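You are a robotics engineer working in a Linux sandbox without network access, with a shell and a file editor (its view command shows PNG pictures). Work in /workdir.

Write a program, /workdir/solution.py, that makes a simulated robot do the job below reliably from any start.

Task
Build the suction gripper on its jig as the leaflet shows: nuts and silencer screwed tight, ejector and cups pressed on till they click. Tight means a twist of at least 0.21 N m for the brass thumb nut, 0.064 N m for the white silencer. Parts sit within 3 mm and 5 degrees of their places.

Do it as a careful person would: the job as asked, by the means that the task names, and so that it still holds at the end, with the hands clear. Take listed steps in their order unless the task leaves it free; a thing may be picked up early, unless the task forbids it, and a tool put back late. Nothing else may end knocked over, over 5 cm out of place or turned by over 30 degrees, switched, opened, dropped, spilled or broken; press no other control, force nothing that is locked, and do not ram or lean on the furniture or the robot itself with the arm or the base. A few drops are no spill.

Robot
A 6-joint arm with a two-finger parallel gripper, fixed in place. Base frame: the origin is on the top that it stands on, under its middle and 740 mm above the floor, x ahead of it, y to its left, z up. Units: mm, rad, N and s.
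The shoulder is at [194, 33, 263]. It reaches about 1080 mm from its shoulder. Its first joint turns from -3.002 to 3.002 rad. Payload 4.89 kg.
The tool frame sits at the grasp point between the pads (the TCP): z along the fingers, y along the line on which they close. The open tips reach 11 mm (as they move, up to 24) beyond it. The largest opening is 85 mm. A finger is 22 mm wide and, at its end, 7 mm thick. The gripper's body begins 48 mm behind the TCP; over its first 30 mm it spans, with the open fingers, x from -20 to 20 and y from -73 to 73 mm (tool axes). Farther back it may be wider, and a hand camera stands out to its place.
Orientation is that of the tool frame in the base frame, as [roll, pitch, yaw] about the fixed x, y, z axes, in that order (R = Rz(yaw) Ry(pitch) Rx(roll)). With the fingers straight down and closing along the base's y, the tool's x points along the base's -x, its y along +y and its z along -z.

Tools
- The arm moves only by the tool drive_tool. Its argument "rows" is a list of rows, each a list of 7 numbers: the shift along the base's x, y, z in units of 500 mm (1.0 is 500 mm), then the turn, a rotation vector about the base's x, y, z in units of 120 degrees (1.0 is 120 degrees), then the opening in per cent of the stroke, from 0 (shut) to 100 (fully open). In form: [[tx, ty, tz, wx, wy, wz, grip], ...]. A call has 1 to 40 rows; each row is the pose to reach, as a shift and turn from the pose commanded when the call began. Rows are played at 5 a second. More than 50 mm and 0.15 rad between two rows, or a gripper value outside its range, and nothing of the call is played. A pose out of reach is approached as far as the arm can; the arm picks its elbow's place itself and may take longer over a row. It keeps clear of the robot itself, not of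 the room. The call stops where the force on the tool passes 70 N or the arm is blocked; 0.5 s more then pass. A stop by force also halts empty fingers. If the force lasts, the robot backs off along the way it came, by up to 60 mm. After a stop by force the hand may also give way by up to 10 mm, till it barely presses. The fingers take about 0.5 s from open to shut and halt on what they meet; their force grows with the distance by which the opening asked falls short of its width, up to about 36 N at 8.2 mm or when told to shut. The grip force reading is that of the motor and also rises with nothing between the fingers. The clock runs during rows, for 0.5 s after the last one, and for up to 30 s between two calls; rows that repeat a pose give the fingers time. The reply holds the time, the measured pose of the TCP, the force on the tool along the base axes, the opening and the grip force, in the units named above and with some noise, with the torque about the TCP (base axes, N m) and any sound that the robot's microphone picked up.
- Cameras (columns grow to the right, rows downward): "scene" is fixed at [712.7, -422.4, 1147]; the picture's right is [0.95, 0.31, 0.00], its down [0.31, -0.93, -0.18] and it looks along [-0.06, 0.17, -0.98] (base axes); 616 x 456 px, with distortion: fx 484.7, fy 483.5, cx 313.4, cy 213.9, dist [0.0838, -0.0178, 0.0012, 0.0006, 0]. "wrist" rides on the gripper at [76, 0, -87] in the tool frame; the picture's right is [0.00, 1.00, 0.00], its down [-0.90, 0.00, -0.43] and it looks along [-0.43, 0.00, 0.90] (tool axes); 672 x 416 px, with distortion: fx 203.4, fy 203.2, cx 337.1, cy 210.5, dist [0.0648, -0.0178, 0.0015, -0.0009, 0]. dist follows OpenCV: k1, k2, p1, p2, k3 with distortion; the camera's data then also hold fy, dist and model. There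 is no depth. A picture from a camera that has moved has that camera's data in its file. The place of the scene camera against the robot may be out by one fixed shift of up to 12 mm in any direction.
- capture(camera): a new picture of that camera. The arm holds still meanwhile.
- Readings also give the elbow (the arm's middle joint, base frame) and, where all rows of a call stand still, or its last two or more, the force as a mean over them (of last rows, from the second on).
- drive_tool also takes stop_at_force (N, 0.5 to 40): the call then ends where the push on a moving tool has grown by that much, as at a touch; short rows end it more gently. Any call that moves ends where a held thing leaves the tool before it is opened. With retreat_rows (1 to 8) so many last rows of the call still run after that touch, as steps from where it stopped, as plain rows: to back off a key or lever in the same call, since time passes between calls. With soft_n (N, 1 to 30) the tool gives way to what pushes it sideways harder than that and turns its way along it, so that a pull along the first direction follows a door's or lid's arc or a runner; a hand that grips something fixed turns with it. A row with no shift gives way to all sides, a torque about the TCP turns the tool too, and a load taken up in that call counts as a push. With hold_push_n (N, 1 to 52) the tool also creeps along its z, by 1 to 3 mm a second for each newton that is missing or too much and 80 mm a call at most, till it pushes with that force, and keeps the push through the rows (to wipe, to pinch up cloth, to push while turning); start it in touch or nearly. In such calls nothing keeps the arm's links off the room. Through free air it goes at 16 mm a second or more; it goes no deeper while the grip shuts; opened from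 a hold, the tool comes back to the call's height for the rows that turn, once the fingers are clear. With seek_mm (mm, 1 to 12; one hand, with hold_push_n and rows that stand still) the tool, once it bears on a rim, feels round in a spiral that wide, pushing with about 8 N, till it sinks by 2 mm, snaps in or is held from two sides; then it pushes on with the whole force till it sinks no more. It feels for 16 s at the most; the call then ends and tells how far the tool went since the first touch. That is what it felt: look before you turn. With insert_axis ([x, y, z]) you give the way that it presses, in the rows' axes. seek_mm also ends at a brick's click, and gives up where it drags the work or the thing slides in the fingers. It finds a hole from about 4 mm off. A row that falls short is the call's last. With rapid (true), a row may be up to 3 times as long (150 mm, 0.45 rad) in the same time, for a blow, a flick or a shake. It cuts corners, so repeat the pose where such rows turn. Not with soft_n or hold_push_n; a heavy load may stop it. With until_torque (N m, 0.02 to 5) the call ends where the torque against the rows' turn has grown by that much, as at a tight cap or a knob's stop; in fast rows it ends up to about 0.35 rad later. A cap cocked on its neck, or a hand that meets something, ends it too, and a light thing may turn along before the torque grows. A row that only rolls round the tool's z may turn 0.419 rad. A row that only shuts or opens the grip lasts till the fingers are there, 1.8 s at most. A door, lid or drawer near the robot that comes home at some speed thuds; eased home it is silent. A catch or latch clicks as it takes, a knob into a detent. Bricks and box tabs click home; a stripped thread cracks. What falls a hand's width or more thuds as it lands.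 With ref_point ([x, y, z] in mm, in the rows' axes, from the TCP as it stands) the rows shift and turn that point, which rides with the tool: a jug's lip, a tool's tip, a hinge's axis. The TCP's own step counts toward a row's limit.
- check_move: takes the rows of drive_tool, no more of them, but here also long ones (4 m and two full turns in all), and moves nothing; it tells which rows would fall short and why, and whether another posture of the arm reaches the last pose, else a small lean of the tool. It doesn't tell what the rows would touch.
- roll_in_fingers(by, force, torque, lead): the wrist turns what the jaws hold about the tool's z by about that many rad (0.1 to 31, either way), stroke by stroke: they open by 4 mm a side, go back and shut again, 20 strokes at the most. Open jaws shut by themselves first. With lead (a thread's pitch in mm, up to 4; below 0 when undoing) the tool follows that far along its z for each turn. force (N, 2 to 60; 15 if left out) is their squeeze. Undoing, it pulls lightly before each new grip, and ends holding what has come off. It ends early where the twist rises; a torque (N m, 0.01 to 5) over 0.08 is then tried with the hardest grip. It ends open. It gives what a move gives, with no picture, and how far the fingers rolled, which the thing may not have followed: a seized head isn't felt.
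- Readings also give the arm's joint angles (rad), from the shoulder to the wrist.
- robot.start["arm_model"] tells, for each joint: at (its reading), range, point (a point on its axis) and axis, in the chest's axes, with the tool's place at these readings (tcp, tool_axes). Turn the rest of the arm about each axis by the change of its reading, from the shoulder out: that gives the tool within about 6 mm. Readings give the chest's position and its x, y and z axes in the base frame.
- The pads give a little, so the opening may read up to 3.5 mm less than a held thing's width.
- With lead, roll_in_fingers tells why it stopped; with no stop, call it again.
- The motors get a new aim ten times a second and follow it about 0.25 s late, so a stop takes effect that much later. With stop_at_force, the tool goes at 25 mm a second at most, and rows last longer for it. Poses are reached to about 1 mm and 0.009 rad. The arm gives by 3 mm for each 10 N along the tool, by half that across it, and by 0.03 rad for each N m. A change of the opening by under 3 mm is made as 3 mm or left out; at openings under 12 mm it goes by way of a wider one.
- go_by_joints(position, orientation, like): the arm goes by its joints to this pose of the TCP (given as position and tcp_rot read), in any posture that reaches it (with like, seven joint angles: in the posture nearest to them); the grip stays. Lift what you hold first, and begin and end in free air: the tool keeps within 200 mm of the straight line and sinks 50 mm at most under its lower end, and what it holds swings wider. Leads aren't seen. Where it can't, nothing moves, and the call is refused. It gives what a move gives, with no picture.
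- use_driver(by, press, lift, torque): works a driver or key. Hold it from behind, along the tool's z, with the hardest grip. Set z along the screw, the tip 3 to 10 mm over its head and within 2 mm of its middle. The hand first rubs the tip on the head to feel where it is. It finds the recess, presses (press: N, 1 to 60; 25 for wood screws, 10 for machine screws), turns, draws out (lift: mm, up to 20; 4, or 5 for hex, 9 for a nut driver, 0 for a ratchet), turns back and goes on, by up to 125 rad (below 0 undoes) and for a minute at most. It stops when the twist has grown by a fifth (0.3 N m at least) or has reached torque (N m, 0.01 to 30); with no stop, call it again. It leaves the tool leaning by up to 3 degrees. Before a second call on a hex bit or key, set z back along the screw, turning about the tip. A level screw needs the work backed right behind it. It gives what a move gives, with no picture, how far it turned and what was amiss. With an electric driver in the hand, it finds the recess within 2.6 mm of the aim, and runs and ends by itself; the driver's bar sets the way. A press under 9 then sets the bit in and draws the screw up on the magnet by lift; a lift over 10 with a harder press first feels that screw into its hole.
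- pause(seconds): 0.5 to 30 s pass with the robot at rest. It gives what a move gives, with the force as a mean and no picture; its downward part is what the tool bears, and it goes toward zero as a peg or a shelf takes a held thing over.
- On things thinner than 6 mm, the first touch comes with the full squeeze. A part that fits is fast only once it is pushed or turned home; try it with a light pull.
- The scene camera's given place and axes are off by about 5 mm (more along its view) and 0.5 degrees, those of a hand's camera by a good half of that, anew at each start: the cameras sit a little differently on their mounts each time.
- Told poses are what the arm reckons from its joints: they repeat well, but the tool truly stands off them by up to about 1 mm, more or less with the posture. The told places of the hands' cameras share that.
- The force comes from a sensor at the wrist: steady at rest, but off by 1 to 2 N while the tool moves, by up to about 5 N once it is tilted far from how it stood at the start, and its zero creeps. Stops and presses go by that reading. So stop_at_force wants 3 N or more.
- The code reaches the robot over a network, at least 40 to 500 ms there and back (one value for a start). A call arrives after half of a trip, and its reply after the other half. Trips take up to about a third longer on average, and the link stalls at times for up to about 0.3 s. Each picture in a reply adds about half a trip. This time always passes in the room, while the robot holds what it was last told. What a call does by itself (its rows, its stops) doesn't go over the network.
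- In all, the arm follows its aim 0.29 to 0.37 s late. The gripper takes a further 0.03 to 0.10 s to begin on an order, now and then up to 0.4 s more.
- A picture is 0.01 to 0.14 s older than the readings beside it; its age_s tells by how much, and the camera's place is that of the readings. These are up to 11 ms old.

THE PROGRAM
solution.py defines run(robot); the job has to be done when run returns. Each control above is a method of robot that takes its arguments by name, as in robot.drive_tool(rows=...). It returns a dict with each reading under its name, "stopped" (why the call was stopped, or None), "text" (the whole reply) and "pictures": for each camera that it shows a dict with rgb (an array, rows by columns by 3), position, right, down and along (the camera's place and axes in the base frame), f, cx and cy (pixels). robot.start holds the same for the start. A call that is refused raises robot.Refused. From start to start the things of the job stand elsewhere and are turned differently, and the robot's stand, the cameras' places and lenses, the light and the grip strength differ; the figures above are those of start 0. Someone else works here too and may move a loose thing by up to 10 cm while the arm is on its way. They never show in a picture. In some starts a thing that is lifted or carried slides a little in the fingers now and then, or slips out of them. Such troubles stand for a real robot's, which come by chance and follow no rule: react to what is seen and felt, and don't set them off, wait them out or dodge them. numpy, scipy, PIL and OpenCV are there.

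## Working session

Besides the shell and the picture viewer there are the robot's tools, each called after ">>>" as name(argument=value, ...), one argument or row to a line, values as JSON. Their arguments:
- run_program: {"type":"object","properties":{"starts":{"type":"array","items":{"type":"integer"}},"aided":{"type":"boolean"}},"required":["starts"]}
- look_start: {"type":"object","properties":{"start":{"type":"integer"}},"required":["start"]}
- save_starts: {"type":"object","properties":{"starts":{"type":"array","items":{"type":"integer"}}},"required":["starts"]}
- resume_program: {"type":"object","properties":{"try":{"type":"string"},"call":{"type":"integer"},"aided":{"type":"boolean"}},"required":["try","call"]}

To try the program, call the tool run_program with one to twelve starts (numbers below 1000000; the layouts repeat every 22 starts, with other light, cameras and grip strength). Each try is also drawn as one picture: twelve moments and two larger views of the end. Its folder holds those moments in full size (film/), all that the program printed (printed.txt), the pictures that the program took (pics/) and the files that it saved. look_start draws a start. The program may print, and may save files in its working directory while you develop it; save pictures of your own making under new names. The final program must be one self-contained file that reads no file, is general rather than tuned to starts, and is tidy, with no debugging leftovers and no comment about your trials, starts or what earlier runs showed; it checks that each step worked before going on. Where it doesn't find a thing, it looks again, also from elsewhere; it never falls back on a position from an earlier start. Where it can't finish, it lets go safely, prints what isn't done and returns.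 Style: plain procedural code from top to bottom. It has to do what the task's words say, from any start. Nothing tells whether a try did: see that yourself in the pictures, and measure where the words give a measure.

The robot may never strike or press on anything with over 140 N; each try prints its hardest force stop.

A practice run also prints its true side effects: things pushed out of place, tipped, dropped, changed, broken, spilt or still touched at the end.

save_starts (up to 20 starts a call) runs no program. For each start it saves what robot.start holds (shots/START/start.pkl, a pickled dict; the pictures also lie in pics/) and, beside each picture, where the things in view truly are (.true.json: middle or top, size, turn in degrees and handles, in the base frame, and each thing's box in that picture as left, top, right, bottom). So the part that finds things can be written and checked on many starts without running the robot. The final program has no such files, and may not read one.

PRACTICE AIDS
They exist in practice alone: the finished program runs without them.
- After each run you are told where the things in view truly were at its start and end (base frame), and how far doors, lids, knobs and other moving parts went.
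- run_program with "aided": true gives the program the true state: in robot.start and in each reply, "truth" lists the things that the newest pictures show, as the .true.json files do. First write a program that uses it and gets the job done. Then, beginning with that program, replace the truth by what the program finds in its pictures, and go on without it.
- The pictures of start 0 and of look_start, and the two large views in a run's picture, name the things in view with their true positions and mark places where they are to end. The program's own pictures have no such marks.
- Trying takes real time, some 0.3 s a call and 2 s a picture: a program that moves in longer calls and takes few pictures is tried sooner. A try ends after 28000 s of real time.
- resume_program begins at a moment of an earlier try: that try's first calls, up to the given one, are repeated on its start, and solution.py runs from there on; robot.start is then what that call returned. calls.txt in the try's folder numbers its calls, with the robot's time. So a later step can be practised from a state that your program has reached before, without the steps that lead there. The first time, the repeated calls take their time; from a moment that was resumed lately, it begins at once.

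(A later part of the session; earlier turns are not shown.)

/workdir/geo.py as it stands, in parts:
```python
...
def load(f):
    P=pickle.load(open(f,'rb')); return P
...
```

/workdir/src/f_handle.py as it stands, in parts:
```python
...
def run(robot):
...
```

>>> run_program(
  starts=[178,179,181,182,183,184,185,186,187,188,189,190],
)

```text
start 178: the program ran to its end; ended at 1659 s after 1016 calls; force stops 0; side effects: none; picture: runs/050_start178/film.png
truly, at the start (base frame, mm): gripper spine middle [493.0, -191.0, 20.0], turned -163.0 degrees; black cup rail middle [463.0, -5.0, 23.0], turned 7.0 degrees; yellow buffer sleeve middle [684.0, 123.0, 11.0], turned -174.0 degrees; yellow buffer sleeve middle [883.0, -4.0, 19.0], turned 28.0 degrees; black cup rail middle [319.0, 70.0, 23.0], turned -3.0 degrees; yellow buffer sleeve middle [1017.0, -71.0, 19.0], turned 53.0 degrees; yellow buffer sleeve middle [821.0, -201.0, 11.0], turned 94.0 degrees; brass thumb nut middle [919.0, -167.0, 12.0], turned -17.0 degrees; blue suction cup middle [1086.0, -194.0, 17.0], turned 85.0 degrees; blue suction cup middle [799.0, -141.0, 17.0], turned -96.0 degrees; brass thumb nut middle [977.0, -200.0, 8.0], turned 39.0 degrees; blue suction cup middle [690.0, -195.0, 17.0], turned 74.0 degrees; blue suction cup middle [937.0, 109.0, 17.0], turned 98.0 degrees; red vacuum ejector middle [376.0, -30.0, 13.0], turned 96.0 degrees; white silencer middle [708.0, -76.0, 21.0], turned 96.0 degrees
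truly, at the end (base frame, mm): gripper spine middle [650.0, -10.0, 60.0], turned 180.0 degrees; black cup rail middle [554.0, -10.0, 79.0], turned 0.0 degrees; yellow buffer sleeve middle [745.0, 69.0, 81.0], turned -175.0 degrees; yellow buffer sleeve middle [743.0, -91.0, 81.0], turned 13.0 degrees; black cup rail middle [745.0, -11.0, 79.0], turned -1.0 degrees; yellow buffer sleeve middle [554.0, 70.0, 81.0], turned 69.0 degrees; yellow buffer sleeve middle [554.0, -90.0, 81.0], turned 93.0 degrees; brass thumb nut middle [745.0, -11.0, 78.0], turned -9.0 degrees; blue suction cup middle [555.0, 70.0, 109.0], turned 70.0 degrees; blue suction cup middle [554.0, -90.0, 109.0], turned -94.0 degrees; brass thumb nut middle [555.0, -9.0, 78.0], turned 4.0 degrees; blue suction cup middle [744.0, -91.0, 109.0], turned 88.0 degrees; blue suction cup middle [746.0, 69.0, 109.0], turned 99.0 degrees; red vacuum ejector middle [650.0, -10.0, 69.0], turned 180.0 degrees; white silencer middle [650.0, -10.0, 91.0], turned 27.0 degrees; leaflet middle [639.0, 298.0, 133.0], turned -3.0 degrees
Trying again: the nut has left the fingers.
Trying again: the rail has left the fingers.
The gripper is built.

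start 179: the program ran to its end; ended at 1706 s after 1027 calls; force stops 0; side effects: none; picture: runs/050_start179/film.png
truly, at the start (base frame, mm): gripper spine middle [236.0, -405.0, 20.0], turned 8.0 degrees; black cup rail middle [304.0, -247.0, 23.0], turned -3.0 degrees; yellow buffer sleeve middle [892.0, -468.0, 11.0], turned 45.0 degrees; yellow buffer sleeve middle [504.0, -219.0, 21.0], turned 125.0 degrees; black cup rail middle [246.0, -212.0, 23.0], turned 2.0 degrees; yellow buffer sleeve middle [546.0, -296.0, 21.0], turned -116.0 degrees; yellow buffer sleeve middle [819.0, -404.0, 19.0], turned -20.0 degrees; brass thumb nut middle [680.0, -135.0, 8.0], turned 175.0 degrees; blue suction cup middle [791.0, -274.0, 25.0], turned -100.0 degrees; blue suction cup middle [820.0, -469.0, 17.0], turned 25.0 degrees; brass thumb nut middle [653.0, -453.0, 8.0], turned -96.0 degrees; blue suction cup middle [768.0, -161.0, 17.0], turned -99.0 degrees; blue suction cup middle [1019.0, -287.0, 17.0], turned -98.0 degrees; red vacuum ejector middle [171.0, -258.0, 13.0], turned 100.0 degrees; white silencer middle [937.0, -110.0, 11.0], turned -71.0 degrees; leaflet middle [485.0, 8.0, 133.0], turned 1.0 degrees
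truly, at the end (base frame, mm): gripper spine middle [500.0, -260.0, 60.0], turned 0.0 degrees; black cup rail middle [405.0, -260.0, 79.0], turned 0.0 degrees; yellow buffer sleeve middle [405.0, -340.0, 81.0], turned 32.0 degrees; yellow buffer sleeve middle [405.0, -180.0, 81.0], turned 81.0 degrees; black cup rail middle [595.0, -259.0, 79.0], turned 0.0 degrees; yellow buffer sleeve middle [595.0, -339.0, 81.0], turned -99.0 degrees; yellow buffer sleeve middle [595.0, -180.0, 81.0], turned -20.0 degrees; brass thumb nut middle [595.0, -260.0, 78.0], turned 128.0 degrees; blue suction cup middle [595.0, -339.0, 109.0], turned -115.0 degrees; blue suction cup middle [406.0, -340.0, 109.0], turned 7.0 degrees; brass thumb nut middle [405.0, -260.0, 78.0], turned -139.0 degrees; blue suction cup middle [405.0, -180.0, 109.0], turned -127.0 degrees; blue suction cup middle [595.0, -179.0, 109.0], turned -151.0 degrees; red vacuum ejector middle [500.0, -260.0, 69.0], turned -180.0 degrees; white silencer middle [500.0, -260.0, 91.0], turned -129.0 degrees; leaflet middle [485.0, 10.0, 133.0], turned 2.0 degrees
The gripper is built.

start 181: the program ran to its end; ended at 1759 s after 938 calls; force stops 0; side effects: none; picture: runs/050_start181/film.png
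truly, at the start (base frame, mm): gripper spine middle [232.0, -224.0, 20.0], turned -16.0 degrees; black cup rail middle [355.0, -18.0, 23.0], turned 16.0 degrees; yellow buffer sleeve middle [562.0, -228.0, 11.0], turned -88.0 degrees; yellow buffer sleeve middle [664.0, 79.0, 11.0], turned 20.0 degrees; black cup rail middle [273.0, -26.0, 23.0], turned 1.0 degrees; yellow buffer sleeve middle [639.0, -202.0, 11.0], turned -88.0 degrees; yellow buffer sleeve middle [688.0, 33.0, 11.0], turned -118.0 degrees; brass thumb nut middle [498.0, -223.0, 8.0], turned 177.0 degrees; blue suction cup middle [832.0, 130.0, 17.0], turned -170.0 degrees; blue suction cup middle [725.0, -269.0, 17.0], turned -35.0 degrees; brass thumb nut middle [757.0, -200.0, 16.0], turned -118.0 degrees; blue suction cup middle [1045.0, -79.0, 17.0], turned 166.0 degrees; blue suction cup middle [727.0, 90.0, 17.0], turned 70.0 degrees; red vacuum ejector middle [173.0, -51.0, 13.0], turned -97.0 degrees; white silencer middle [851.0, -249.0, 11.0], turned 109.0 degrees
truly, at the end (base frame, mm): gripper spine middle [550.0, -60.0, 60.0], turned 0.0 degrees; black cup rail middle [455.0, -60.0, 79.0], turned 0.0 degrees; yellow buffer sleeve middle [644.0, -141.0, 81.0], turned -71.0 degrees; yellow buffer sleeve middle [455.0, -140.0, 81.0], turned -9.0 degrees; black cup rail middle [645.0, -61.0, 79.0], turned 0.0 degrees; yellow buffer sleeve middle [645.0, 19.0, 81.0], turned -129.0 degrees; brass thumb nut middle [455.0, -60.0, 78.0], turned 167.0 degrees; blue suction cup middle [645.0, 19.0, 109.0], turned 175.0 degrees; blue suction cup middle [455.0, -140.0, 109.0], turned -49.0 degrees; brass thumb nut middle [645.0, -61.0, 78.0], turned -133.0 degrees; blue suction cup middle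 [644.0, -141.0, 109.0], turned -166.0 degrees; blue suction cup middle [455.0, 20.0, 109.0], turned -152.0 degrees; red vacuum ejector middle [550.0, -60.0, 69.0], turned -1.0 degrees; white silencer middle [550.0, -60.0, 91.0], turned -81.0 degrees; leaflet middle [535.0, 255.0, 133.0], turned -7.0 degrees
The gripper is built.

start 182: the program ran to its end; ended at 1668 s after 905 calls; force stops 0; side effects: none; picture: runs/050_start182/film.png
truly, at the start (base frame, mm): gripper spine middle [440.0, -247.0, 20.0], turned 48.0 degrees; black cup rail middle [328.0, 0.0, 23.0], turned 38.0 degrees; yellow buffer sleeve middle [896.0, 441.0, 11.0], turned -69.0 degrees; yellow buffer sleeve middle [934.0, 269.0, 19.0], turned 85.0 degrees; black cup rail middle [239.0, -61.0, 23.0], turned -163.0 degrees; yellow buffer sleeve middle [596.0, 457.0, 11.0], turned 111.0 degrees; yellow buffer sleeve middle [744.0, 436.0, 11.0], turned -67.0 degrees; brass thumb nut middle [752.0, 332.0, 16.0], turned -45.0 degrees; blue suction cup middle [648.0, 201.0, 17.0], turned -58.0 degrees; blue suction cup middle [704.0, 44.0, 17.0], turned 55.0 degrees; brass thumb nut middle [567.0, 181.0, 18.0], turned -172.0 degrees; blue suction cup middle [825.0, 282.0, 25.0], turned -20.0 degrees; blue suction cup middle [791.0, 197.0, 25.0], turned 112.0 degrees; red vacuum ejector middle [439.0, -111.0, 13.0], turned -17.0 degrees; white silencer middle [908.0, 166.0, 11.0], turned -125.0 degrees; leaflet middle [333.0, 332.0, 133.0], turned 42.0 degrees
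truly, at the end (base frame, mm): gripper spine middle [537.0, 99.0, 60.0], turned 45.0 degrees; black cup rail middle [469.0, 32.0, 79.0], turned 45.0 degrees; yellow buffer sleeve middle [413.0, 89.0, 81.0], turned 54.0 degrees; black cup rail middle [605.0, 165.0, 79.0], turned -136.0 degrees; yellow buffer sleeve middle [661.0, 108.0, 81.0], turned 80.0 degrees; yellow buffer sleeve middle [550.0, 223.0, 81.0], turned -83.0 degrees; brass thumb nut middle [605.0, 165.0, 78.0], turned -92.0 degrees; blue suction cup middle [526.0, -24.0, 109.0], turned -74.0 degrees; blue suction cup middle [413.0, 89.0, 109.0], turned 53.0 degrees; brass thumb nut middle [470.0, 32.0, 78.0], turned 137.0 degrees; blue suction cup middle [549.0, 223.0, 109.0], turned -14.0 degrees; blue suction cup middle [661.0, 108.0, 109.0], turned 97.0 degrees; red vacuum ejector middle [537.0, 99.0, 69.0], turned 45.0 degrees; white silencer middle [537.0, 99.0, 91.0], turned -165.0 degrees; leaflet middle [333.0, 332.0, 133.0], turned 42.0 degrees
The gripper is built.

start 183: the program ran to its end; ended at 1732 s after 1080 calls; force stops 0; side effects: none; picture: runs/050_start183/film.png
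truly, at the start (base frame, mm): gripper spine middle [366.0, -319.0, 20.0], turned -7.0 degrees; black cup rail middle [406.0, -109.0, 23.0], turned -161.0 degrees; yellow buffer sleeve middle [814.0, -347.0, 11.0], turned -67.0 degrees; yellow buffer sleeve middle [878.0, -367.0, 11.0], turned 130.0 degrees; black cup rail middle [308.0, -128.0, 23.0], turned 8.0 degrees; yellow buffer sleeve middle [680.0, -354.0, 11.0], turned 92.0 degrees; yellow buffer sleeve middle [752.0, -254.0, 10.0], turned 105.0 degrees; brass thumb nut middle [626.0, -311.0, 8.0], turned 137.0 degrees; blue suction cup middle [764.0, -207.0, 24.0], turned 61.0 degrees; blue suction cup middle [823.0, -19.0, 17.0], turned -47.0 degrees; brass thumb nut middle [886.0, -155.0, 16.0], turned 145.0 degrees; blue suction cup middle [654.0, -116.0, 27.0], turned -113.0 degrees; blue suction cup middle [1008.0, -255.0, 25.0], turned 56.0 degrees; red vacuum ejector middle [204.0, -85.0, 13.0], turned 25.0 degrees; white silencer middle [1079.0, 4.0, 11.0], turned 58.0 degrees; leaflet middle [578.0, 152.0, 133.0], turned 5.0 degrees
truly, at the end (base frame, mm): gripper spine middle [600.0, -160.0, 60.0], turned 0.0 degrees; black cup rail middle [694.0, -160.0, 79.0], turned 179.0 degrees; yellow buffer sleeve middle [695.0, -81.0, 81.0], turned -53.0 degrees; yellow buffer sleeve middle [504.0, -239.0, 81.0], turned 116.0 degrees; black cup rail middle [505.0, -159.0, 79.0], turned 0.0 degrees; yellow buffer sleeve middle [693.0, -240.0, 81.0], turned 107.0 degrees; yellow buffer sleeve middle [505.0, -80.0, 81.0], turned -113.0 degrees; brass thumb nut middle [695.0, -160.0, 78.0], turned 119.0 degrees; blue suction cup middle [693.0, -240.0, 109.0], turned 61.0 degrees; blue suction cup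 middle [505.0, -79.0, 109.0], turned -132.0 degrees; brass thumb nut middle [505.0, -159.0, 78.0], turned 84.0 degrees; blue suction cup middle [505.0, -239.0, 109.0], turned -112.0 degrees; blue suction cup middle [696.0, -80.0, 109.0], turned 130.0 degrees; red vacuum ejector middle [600.0, -160.0, 69.0], turned 179.0 degrees; white silencer middle [600.0, -160.0, 91.0], turned 76.0 degrees; leaflet middle [577.0, 157.0, 133.0], turned 4.0 degrees
Trying again: something lies where the silencer was to go.
Trying again: the rail has left the fingers.
The gripper is built.

start 184: the program ran to its end; ended at 1717 s after 860 calls; force stops 0; side effects: none; picture: runs/050_start184/film.png
truly, at the start (base frame, mm): gripper spine middle [221.0, -404.0, 20.0], turned 2.0 degrees; black cup rail middle [265.0, -179.0, 23.0], turned -25.0 degrees; yellow buffer sleeve middle [678.0, -440.0, 19.0], turned 5.0 degrees; yellow buffer sleeve middle [805.0, -442.0, 19.0], turned 39.0 degrees; black cup rail middle [481.0, -424.0, 23.0], turned -112.0 degrees; yellow buffer sleeve middle [822.0, -314.0, 19.0], turned -100.0 degrees; yellow buffer sleeve middle [873.0, -339.0, 19.0], turned 20.0 degrees; brass thumb nut middle [940.0, -178.0, 8.0], turned -179.0 degrees; blue suction cup middle [850.0, -126.0, 17.0], turned 141.0 degrees; blue suction cup middle [740.0, -138.0, 17.0], turned -47.0 degrees; brass thumb nut middle [760.0, -297.0, 16.0], turned 165.0 degrees; blue suction cup middle [627.0, -132.0, 17.0], turned 156.0 degrees; blue suction cup middle [926.0, -360.0, 25.0], turned -14.0 degrees; red vacuum ejector middle [221.0, -334.0, 13.0], turned 160.0 degrees; white silencer middle [1007.0, -224.0, 11.0], turned 62.0 degrees;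 leaflet middle [487.0, 58.0, 133.0], turned -2.0 degrees
truly, at the end (base frame, mm): gripper spine middle [500.0, -260.0, 60.0], turned 0.0 degrees; black cup rail middle [405.0, -259.0, 79.0], turned 0.0 degrees; yellow buffer sleeve middle [594.0, -340.0, 81.0], turned 6.0 degrees; yellow buffer sleeve middle [596.0, -181.0, 81.0], turned 52.0 degrees; black cup rail middle [595.0, -260.0, 79.0], turned 179.0 degrees; yellow buffer sleeve middle [404.0, -339.0, 81.0], turned -132.0 degrees; yellow buffer sleeve middle [406.0, -179.0, 81.0], turned 5.0 degrees; brass thumb nut middle [405.0, -259.0, 78.0], turned 116.0 degrees; blue suction cup middle [594.0, -340.0, 109.0], turned 113.0 degrees; blue suction cup middle [595.0, -180.0, 109.0], turned -62.0 degrees; brass thumb nut middle [595.0, -261.0, 78.0], turned 132.0 degrees; blue suction cup middle [404.0, -339.0, 109.0], turned 113.0 degrees; blue suction cup middle [405.0, -179.0, 109.0], turned -46.0 degrees; red vacuum ejector middle [500.0, -260.0, 69.0], turned 180.0 degrees; white silencer middle [500.0, -260.0, 91.0], turned -149.0 degrees; leaflet middle [487.0, 58.0, 133.0], turned -2.0 degrees
The gripper is built.

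start 185: the program ran to its end; ended at 1969 s after 1269 calls; force stops 0; side effects: none; picture: runs/050_start185/film.png
truly, at the start (base frame, mm): gripper spine middle [179.0, -518.0, 20.0], turned -6.0 degrees; black cup rail middle [314.0, -293.0, 23.0], turned -19.0 degrees; yellow buffer sleeve middle [564.0, -508.0, 11.0], turned 56.0 degrees; yellow buffer sleeve middle [1039.0, -354.0, 11.0], turned 33.0 degrees; black cup rail middle [208.0, -323.0, 23.0], turned -2.0 degrees; yellow buffer sleeve middle [899.0, -549.0, 11.0], turned 121.0 degrees; yellow buffer sleeve middle [580.0, -410.0, 21.0], turned 166.0 degrees; brass thumb nut middle [646.0, -279.0, 8.0], turned 3.0 degrees; blue suction cup middle [651.0, -552.0, 17.0], turned -79.0 degrees; blue suction cup middle [758.0, -226.0, 17.0], turned 34.0 degrees; brass thumb nut middle [832.0, -347.0, 16.0], turned 172.0 degrees; blue suction cup middle [920.0, -400.0, 25.0], turned -53.0 degrees; blue suction cup middle [639.0, -464.0, 17.0], turned -54.0 degrees; red vacuum ejector middle [127.0, -446.0, 13.0], turned 14.0 degrees; white silencer middle [532.0, -405.0, 21.0], turned 126.0 degrees
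truly, at the end (base frame, mm): gripper spine middle [500.0, -360.0, 60.0], turned 0.0 degrees; black cup rail middle [406.0, -359.0, 79.0], turned 0.0 degrees; yellow buffer sleeve middle [594.0, -280.0, 81.0], turned 71.0 degrees; black cup rail middle [596.0, -360.0, 79.0], turned 1.0 degrees; yellow buffer sleeve middle [406.0, -280.0, 81.0], turned 125.0 degrees; yellow buffer sleeve middle [406.0, -440.0, 81.0], turned 156.0 degrees; brass thumb nut middle [595.0, -360.0, 78.0], turned -45.0 degrees; blue suction cup middle [595.0, -280.0, 109.0], turned -55.0 degrees; blue suction cup middle [405.0, -439.0, 109.0], turned -16.0 degrees; brass thumb nut middle [405.0, -360.0, 78.0], turned 140.0 degrees; blue suction cup middle [596.0, -440.0, 109.0], turned 55.0 degrees; blue suction cup middle [406.0, -279.0, 109.0], turned -68.0 degrees; red vacuum ejector middle [500.0, -360.0, 69.0], turned 0.0 degrees; white silencer middle [500.0, -360.0, 91.0], turned -8.0 degrees; leaflet middle [538.0, -46.0, 133.0], turned -8.0 degrees
Trying again: the nut has left the fingers.
Trying again: the cup is not where it was.
The gripper is built.

start 186: the program ran to its end; ended at 1783 s after 1034 calls; force stops 0; side effects: none; picture: runs/050_start186/film.png
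truly, at the start (base frame, mm): gripper spine middle [351.0, -221.0, 20.0], turned 4.0 degrees; black cup rail middle [425.0, 31.0, 23.0], turned -14.0 degrees; yellow buffer sleeve middle [444.0, -163.0, 10.0], turned -82.0 degrees; yellow buffer sleeve middle [726.0, -243.0, 11.0], turned -69.0 degrees; black cup rail middle [338.0, -5.0, 23.0], turned 5.0 degrees; yellow buffer sleeve middle [1085.0, -124.0, 10.0], turned 97.0 degrees; yellow buffer sleeve middle [948.0, -4.0, 19.0], turned 147.0 degrees; brass thumb nut middle [743.0, 84.0, 8.0], turned 163.0 degrees; blue suction cup middle [806.0, -250.0, 17.0], turned -165.0 degrees; blue suction cup middle [978.0, -91.0, 25.0], turned 95.0 degrees; brass thumb nut middle [629.0, -209.0, 8.0], turned 169.0 degrees; blue suction cup middle [956.0, 114.0, 17.0], turned 42.0 degrees; blue suction cup middle [913.0, -245.0, 17.0], turned 19.0 degrees; red vacuum ejector middle [235.0, -69.0, 13.0], turned -26.0 degrees; white silencer middle [690.0, -98.0, 21.0], turned -150.0 degrees
truly, at the end (base frame, mm): gripper spine middle [600.0, -60.0, 60.0], turned 0.0 degrees; black cup rail middle [505.0, -59.0, 79.0], turned 0.0 degrees; yellow buffer sleeve middle [504.0, -139.0, 81.0], turned -120.0 degrees; yellow buffer sleeve middle [695.0, 20.0, 81.0], turned -54.0 degrees; black cup rail middle [695.0, -60.0, 79.0], turned 0.0 degrees; yellow buffer sleeve middle [506.0, 21.0, 81.0], turned 146.0 degrees; brass thumb nut middle [695.0, -60.0, 78.0], turned 117.0 degrees; blue suction cup middle [695.0, 20.0, 109.0], turned -150.0 degrees; blue suction cup middle [506.0, 21.0, 109.0], turned 94.0 degrees; brass thumb nut middle [505.0, -60.0, 78.0], turned 140.0 degrees; blue suction cup middle [504.0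, -139.0, 109.0], turned 13.0 degrees; blue suction cup middle [694.0, -140.0, 109.0], turned 19.0 degrees; red vacuum ejector middle [600.0, -60.0, 69.0], turned 0.0 degrees; white silencer middle [600.0, -60.0, 91.0], turned -178.0 degrees; leaflet middle [604.0, 268.0, 133.0], turned 0.0 degrees; parts board middle [925.0, -89.0, 10.0], turned -1.0 degrees
Trying again: the sleeve has left the fingers.
Trying again: the rail has left the fingers.
The gripper is built.

start 187: the program ran to its end; ended at 1515 s after 859 calls; force stops 0; side effects: none; picture: runs/050_start187/film.png
truly, at the start (base frame, mm): gripper spine middle [395.0, -554.0, 20.0], turned 169.0 degrees; black cup rail middle [299.0, -235.0, 23.0], turned -168.0 degrees; yellow buffer sleeve middle [882.0, -475.0, 19.0], turned -155.0 degrees; yellow buffer sleeve middle [780.0, -303.0, 19.0], turned 92.0 degrees; black cup rail middle [200.0, -324.0, 23.0], turned -2.0 degrees; yellow buffer sleeve middle [569.0, -509.0, 11.0], turned 154.0 degrees; yellow buffer sleeve middle [834.0, -437.0, 19.0], turned 10.0 degrees; brass thumb nut middle [431.0, -303.0, 18.0], turned -37.0 degrees; blue suction cup middle [894.0, -157.0, 17.0], turned -2.0 degrees; blue suction cup middle [787.0, -531.0, 17.0], turned -78.0 degrees; brass thumb nut middle [440.0, -405.0, 18.0], turned -115.0 degrees; blue suction cup middle [700.0, -413.0, 25.0], turned 133.0 degrees; blue suction cup middle [680.0, -237.0, 17.0], turned 150.0 degrees; red vacuum ejector middle [92.0, -354.0, 13.0], turned -4.0 degrees; white silencer middle [582.0, -415.0, 21.0], turned -144.0 degrees; leaflet middle [621.0, -93.0, 133.0], turned 0.0 degrees
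truly, at the end (base frame, mm): gripper spine middle [500.0, -360.0, 60.0], turned -180.0 degrees; black cup rail middle [405.0, -360.0, 79.0], turned 180.0 degrees; yellow buffer sleeve middle [595.0, -280.0, 81.0], turned -108.0 degrees; yellow buffer sleeve middle [405.0, -280.0, 81.0], turned 61.0 degrees; black cup rail middle [595.0, -359.0, 79.0], turned 0.0 degrees; yellow buffer sleeve middle [595.0, -439.0, 81.0], turned 155.0 degrees; brass thumb nut middle [595.0, -360.0, 78.0], turned -67.0 degrees; blue suction cup middle [405.0, -440.0, 109.0], turned -46.0 degrees; blue suction cup middle [405.0, -280.0, 109.0], turned -94.0 degrees; brass thumb nut middle [405.0, -360.0, 78.0], turned -138.0 degrees; blue suction cup middle [595.0, -279.0, 109.0], turned 135.0 degrees; blue suction cup middle [595.0, -439.0, 109.0], turned 135.0 degrees; red vacuum ejector middle [500.0, -360.0, 69.0], turned 0.0 degrees; white silencer middle [500.0, -360.0, 91.0], turned 115.0 degrees; leaflet middle [621.0, -93.0, 133.0], turned 0.0 degrees
Trying again: the fingers did not close on the nut.
The gripper is built.

start 188: the program ran to its end; ended at 1808 s after 965 calls; force stops 0; side effects: none; picture: runs/050_start188/film.png
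truly, at the start (base frame, mm): gripper spine middle [208.0, -485.0, 20.0], turned -10.0 degrees; black cup rail middle [271.0, -317.0, 23.0], turned 0.0 degrees; yellow buffer sleeve middle [877.0, -344.0, 19.0], turned -43.0 degrees; yellow buffer sleeve middle [639.0, -515.0, 11.0], turned -54.0 degrees; black cup rail middle [201.0, -241.0, 23.0], turned 0.0 degrees; yellow buffer sleeve middle [843.0, -173.0, 11.0], turned 47.0 degrees; yellow buffer sleeve middle [493.0, -459.0, 11.0], turned 175.0 degrees; brass thumb nut middle [404.0, -251.0, 18.0], turned -123.0 degrees; blue suction cup middle [644.0, -407.0, 25.0], turned 93.0 degrees; blue suction cup middle [858.0, -415.0, 25.0], turned -110.0 degrees; brass thumb nut middle [390.0, -465.0, 8.0], turned -55.0 degrees; blue suction cup middle [581.0, -453.0, 17.0], turned -98.0 degrees; blue suction cup middle [649.0, -210.0, 17.0], turned -85.0 degrees; red vacuum ejector middle [38.0, -238.0, 13.0], turned -38.0 degrees; white silencer middle [501.0, -518.0, 11.0], turned -32.0 degrees; leaflet middle [463.0, -44.0, 133.0], turned -7.0 degrees
truly, at the end (base frame, mm): gripper spine middle [450.0, -310.0, 60.0], turned 0.0 degrees; black cup rail middle [545.0, -310.0, 79.0], turned -179.0 degrees; yellow buffer sleeve middle [355.0, -231.0, 81.0], turned -72.0 degrees; black cup rail middle [355.0, -310.0, 79.0], turned 0.0 degrees; yellow buffer sleeve middle [354.0, -391.0, 81.0], turned 4.0 degrees; yellow buffer sleeve middle [544.0, -230.0, 81.0], turned -169.0 degrees; brass thumb nut middle [545.0, -310.0, 78.0], turned -164.0 degrees; blue suction cup middle [545.0, -390.0, 109.0], turned 93.0 degrees; blue suction cup middle [354.0, -390.0, 109.0], turned -143.0 degrees; brass thumb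 nut middle [355.0, -310.0, 78.0], turned -103.0 degrees; blue suction cup middle [544.0, -230.0, 109.0], turned -96.0 degrees; blue suction cup middle [355.0, -230.0, 109.0], turned -117.0 degrees; red vacuum ejector middle [450.0, -310.0, 69.0], turned 0.0 degrees; white silencer middle [450.0, -310.0, 91.0], turned -90.0 degrees; leaflet middle [464.0, -41.0, 133.0], turned -6.0 degrees; parts board middle [760.0, -341.0, 10.0], turned 1.0 degrees
The gripper is built.

start 189: the program ran to its end; ended at 1740 s after 966 calls; force stops 0; side effects: none; picture: runs/050_start189/film.png
truly, at the start (base frame, mm): gripper spine middle [381.0, -267.0, 20.0], turned -17.0 degrees; black cup rail middle [456.0, -51.0, 23.0], turned -2.0 degrees; yellow buffer sleeve middle [614.0, -319.0, 11.0], turned -19.0 degrees; yellow buffer sleeve middle [723.0, -70.0, 21.0], turned -116.0 degrees; black cup rail middle [366.0, -70.0, 23.0], turned 171.0 degrees; yellow buffer sleeve middle [928.0, -304.0, 11.0], turned -177.0 degrees; yellow buffer sleeve middle [723.0, -154.0, 21.0], turned 28.0 degrees; brass thumb nut middle [869.0, -306.0, 8.0], turned 84.0 degrees; blue suction cup middle [826.0, -105.0, 25.0], turned 128.0 degrees; blue suction cup middle [703.0, -295.0, 17.0], turned 136.0 degrees; brass thumb nut middle [1077.0, -216.0, 16.0], turned -98.0 degrees; blue suction cup middle [934.0, -4.0, 17.0], turned -31.0 degrees; blue suction cup middle [818.0, 39.0, 17.0], turned 41.0 degrees; red vacuum ejector middle [277.0, -115.0, 13.0], turned -14.0 degrees; white silencer middle [1101.0, -132.0, 12.0], turned 80.0 degrees
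truly, at the end (base frame, mm): gripper spine middle [650.0, -110.0, 60.0], turned 0.0 degrees; black cup rail middle [555.0, -110.0, 79.0], turned 0.0 degrees; yellow buffer sleeve middle [555.0, -189.0, 81.0], turned -18.0 degrees; yellow buffer sleeve middle [555.0, -30.0, 81.0], turned -98.0 degrees; black cup rail middle [745.0, -110.0, 79.0], turned -180.0 degrees; yellow buffer sleeve middle [746.0, -190.0, 81.0], turned -176.0 degrees; yellow buffer sleeve middle [745.0, -30.0, 81.0], turned 46.0 degrees; brass thumb nut middle [555.0, -110.0, 78.0], turned 56.0 degrees; blue suction cup middle [745.0, -30.0, 109.0], turned 129.0 degrees; blue suction cup middle [555.0, -190.0, 109.0], turned 136.0 degrees; brass thumb nut middle [745.0, -110.0, 78.0], turned -39.0 degrees; blue suction cup middle [746.0, -190.0, 109.0], turned -45.0 degrees; blue suction cup middle [555.0, -30.0, 109.0], turned 26.0 degrees; red vacuum ejector middle [650.0, -110.0, 69.0], turned 0.0 degrees; white silencer middle [650.0, -110.0, 91.0], turned -37.0 degrees; leaflet middle [666.0, 221.0, 133.0], turned -2.0 degrees
Trying again: the rail does not go in.
The gripper is built.

start 190: the program ran to its end; ended at 1912 s after 1087 calls; force stops 0; side effects: none; picture: runs/050_start190/film.png
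truly, at the start (base frame, mm): gripper spine middle [238.0, -536.0, 20.0], turned 1.0 degrees; black cup rail middle [306.0, -295.0, 23.0], turned -15.0 degrees; yellow buffer sleeve middle [805.0, -355.0, 19.0], turned 43.0 degrees; yellow buffer sleeve middle [892.0, -405.0, 19.0], turned -150.0 degrees; black cup rail middle [207.0, -347.0, 23.0], turned -2.0 degrees; yellow buffer sleeve middle [649.0, -344.0, 10.0], turned 88.0 degrees; yellow buffer sleeve middle [754.0, -211.0, 11.0], turned -150.0 degrees; brass thumb nut middle [743.0, -518.0, 12.0], turned -18.0 degrees; blue suction cup middle [852.0, -484.0, 25.0], turned -72.0 degrees; blue suction cup middle [484.0, -311.0, 27.0], turned -17.0 degrees; brass thumb nut middle [828.0, -555.0, 8.0], turned 113.0 degrees; blue suction cup middle [555.0, -543.0, 17.0], turned -177.0 degrees; blue suction cup middle [637.0, -422.0, 17.0], turned -132.0 degrees; red vacuum ejector middle [134.0, -299.0, 13.0], turned -13.0 degrees; white silencer middle [859.0, -272.0, 11.0], turned -54.0 degrees; leaflet middle [573.0, -52.0, 133.0], turned 4.0 degrees
truly, at the end (base frame, mm): gripper spine middle [500.0, -360.0, 60.0], turned 0.0 degrees; black cup rail middle [594.0, -360.0, 79.0], turned 0.0 degrees; yellow buffer sleeve middle [594.0, -440.0, 81.0], turned 28.0 degrees; yellow buffer sleeve middle [406.0, -439.0, 81.0], turned -163.0 degrees; black cup rail middle [405.0, -360.0, 79.0], turned 0.0 degrees; yellow buffer sleeve middle [594.0, -280.0, 81.0], turned -83.0 degrees; yellow buffer sleeve middle [405.0, -280.0, 81.0], turned 179.0 degrees; brass thumb nut middle [595.0, -360.0, 78.0], turned -46.0 degrees; blue suction cup middle [594.0, -440.0, 109.0], turned -57.0 degrees; blue suction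 cup middle [405.0, -280.0, 109.0], turned -19.0 degrees; brass thumb nut middle [405.0, -360.0, 78.0], turned 52.0 degrees; blue suction cup middle [594.0, -280.0, 109.0], turned -161.0 degrees; blue suction cup middle [405.0, -440.0, 109.0], turned -161.0 degrees; red vacuum ejector middle [500.0, -360.0, 69.0], turned 0.0 degrees; white silencer middle [500.0, -360.0, 91.0], turned -134.0 degrees; leaflet middle [574.0, -50.0, 133.0], turned 4.0 degrees
The gripper is built.
```

```bash
cd /workdir; ls runs/050_start181 runs/050_start181/film; ls runs/050_start181/pics | tail -6; cat runs/050_start181/pics/$(ls runs/050_start181/pics | grep json | tail -1) | head -c 700
```

```text
runs/050_start181:
calls.txt
film
film.png
pics
printed.txt
solution.py

runs/050_start181/film:
00_0s.png
01_32s.png
02_79s.png
03_156s.png
04_223s.png
05_364s.png
06_508s.png
07_902s.png
08_1074s.png
09_1277s.png
10_1574s.png
11_1759s.png
982_wrist.json
982_wrist.png
989_wrist.json
989_wrist.png
995_wrist.json
995_wrist.png
{"position": [439.4, 5.3, 350.5], "right": [0.5029, 0.8643, -0.0076], "down": [0.7807, -0.4505, 0.4331], "along": [0.3709, -0.2238, -0.9013], "f": 203.4, "cx": 337.1, "cy": 210.5, "fy": 203.2, "dist": [0.0648, -0.0178, 0.0015, -0.0009, 0], "model": "radial", "age_s": 0.046}
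```

View /workdir/runs/050_start181/film.png

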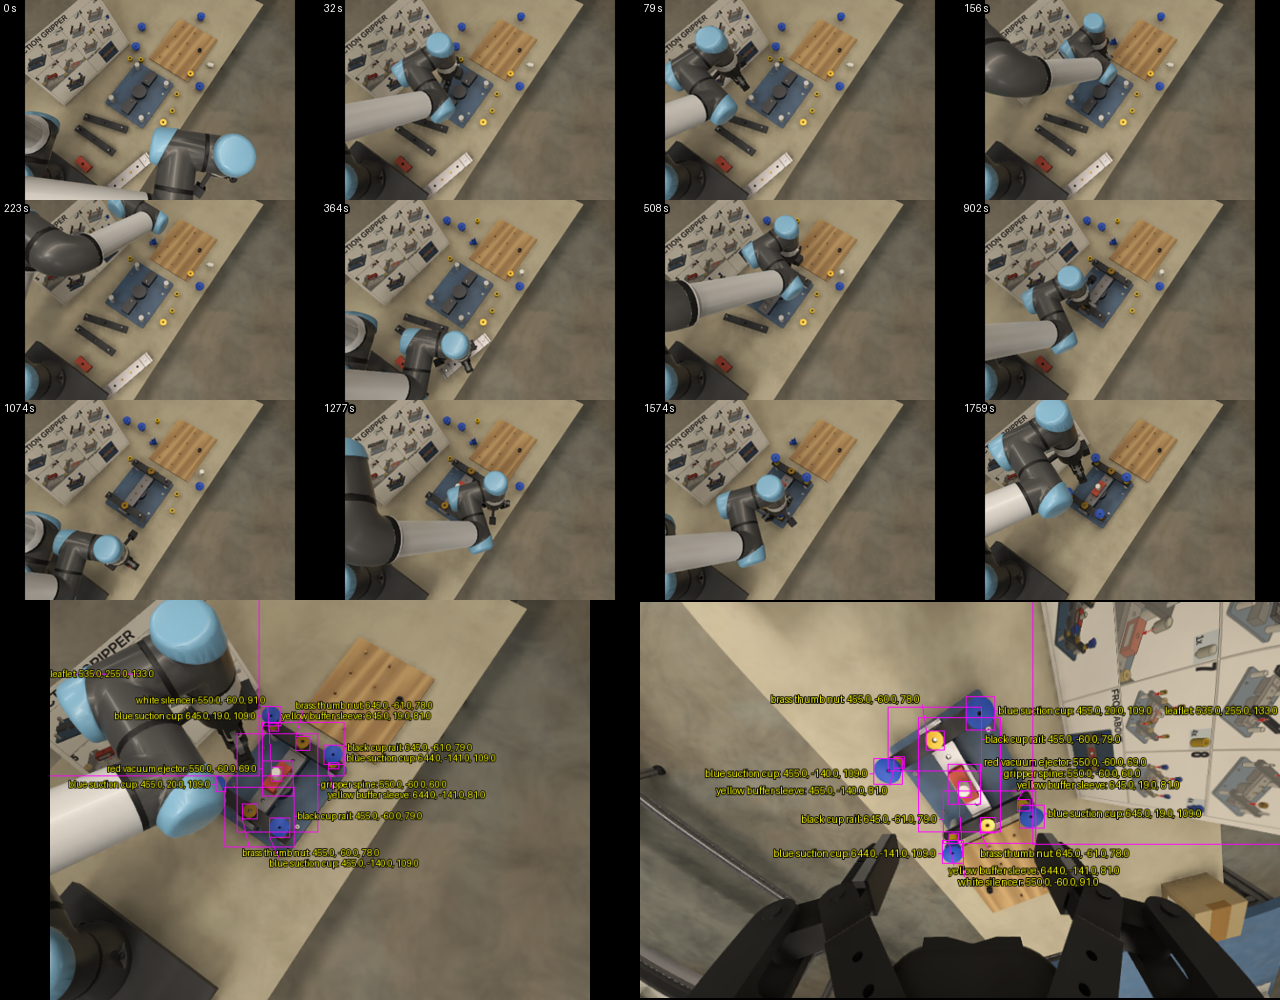

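```bash
cd /workdir; cat > chk.py <<'E'
import sys,json,glob,numpy as np,cv2
def crops(run,p,n=2):
    out=[]; p=np.array(p,float)
    for f in sorted(glob.glob(f'runs/{run}/pics/*_wrist.json'),key=lambda f:-int(f.split('/')[-1].split('_')[0])):
        j=json.load(open(f)); d=p-j['position']; c=np.array([d@j['right'],d@j['down'],d@j['along']])
        if c[2]<30 or np.hypot(*d[:2])<0.7*abs(d[2]): continue
        x,y=c[:2]/c[2]; r=x*x+y*y; g=1+j['dist'][0]*r+j['dist'][1]*r*r; u,v=int(j['cx']+j['f']*x*g),int(j['cy']+j['fy']*y*g)
        if not(35<u<637 and 35<v<250): continue
        im=cv2.resize(cv2.imread(f[:-4]+'png')[v-35:v+35,u-35:u+35],(210,210),interpolation=cv2.INTER_CUBIC)
        cv2.circle(im,(105,105),3,(255,0,255),1); cv2.putText(im,run[-3:]+' '+f.split('/')[-1][:-11],(3,14),0,0.5,(255,255,255),1); out.append(im)
        if len(out)==n: break
    return np.vstack(out+[np.zeros((210,210,3),np.uint8)]*(n-len(out)))
if __name__=='__main__':
    cv2.imwrite('v/chk.png',np.hstack([crops(r,p) for r,p in eval(sys.argv[1])]))
E
python3 chk.py "[('050_start181',(455,20,81)),('050_start182',(526,-24,81)),('050_start185',(596,-440,81)),('050_start186',(694,-140,81)),('050_start187',(405,-440,81)),('050_start188',(545,-390,81))]"
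```

```text
(no output)
```

View /workdir/v/chk.png

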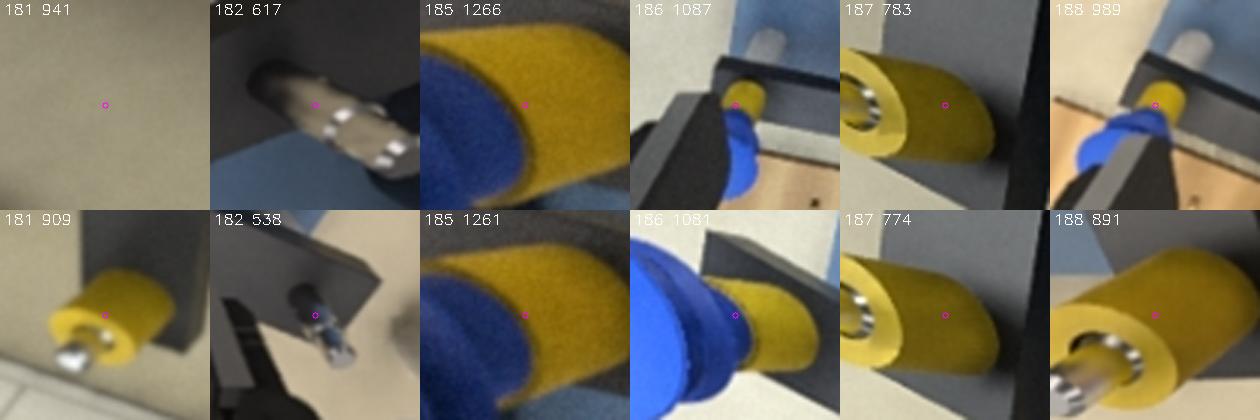

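```bash
cd /workdir; sed -i 's/<0.7\*abs/<0.15*abs/; s/if not(35<u/if r>3 or not(35<u/' chk.py; python3 - <<'E'
from chk import *
a=crops('050_start182',(526,-24,81),6); b=crops('050_start181',(455,20,81),6)
cv2.imwrite('v/chk.png',np.vstack([np.hstack(np.split(a,6)),np.hstack(np.split(b,6))]))
E
```

```text
(no output)
```

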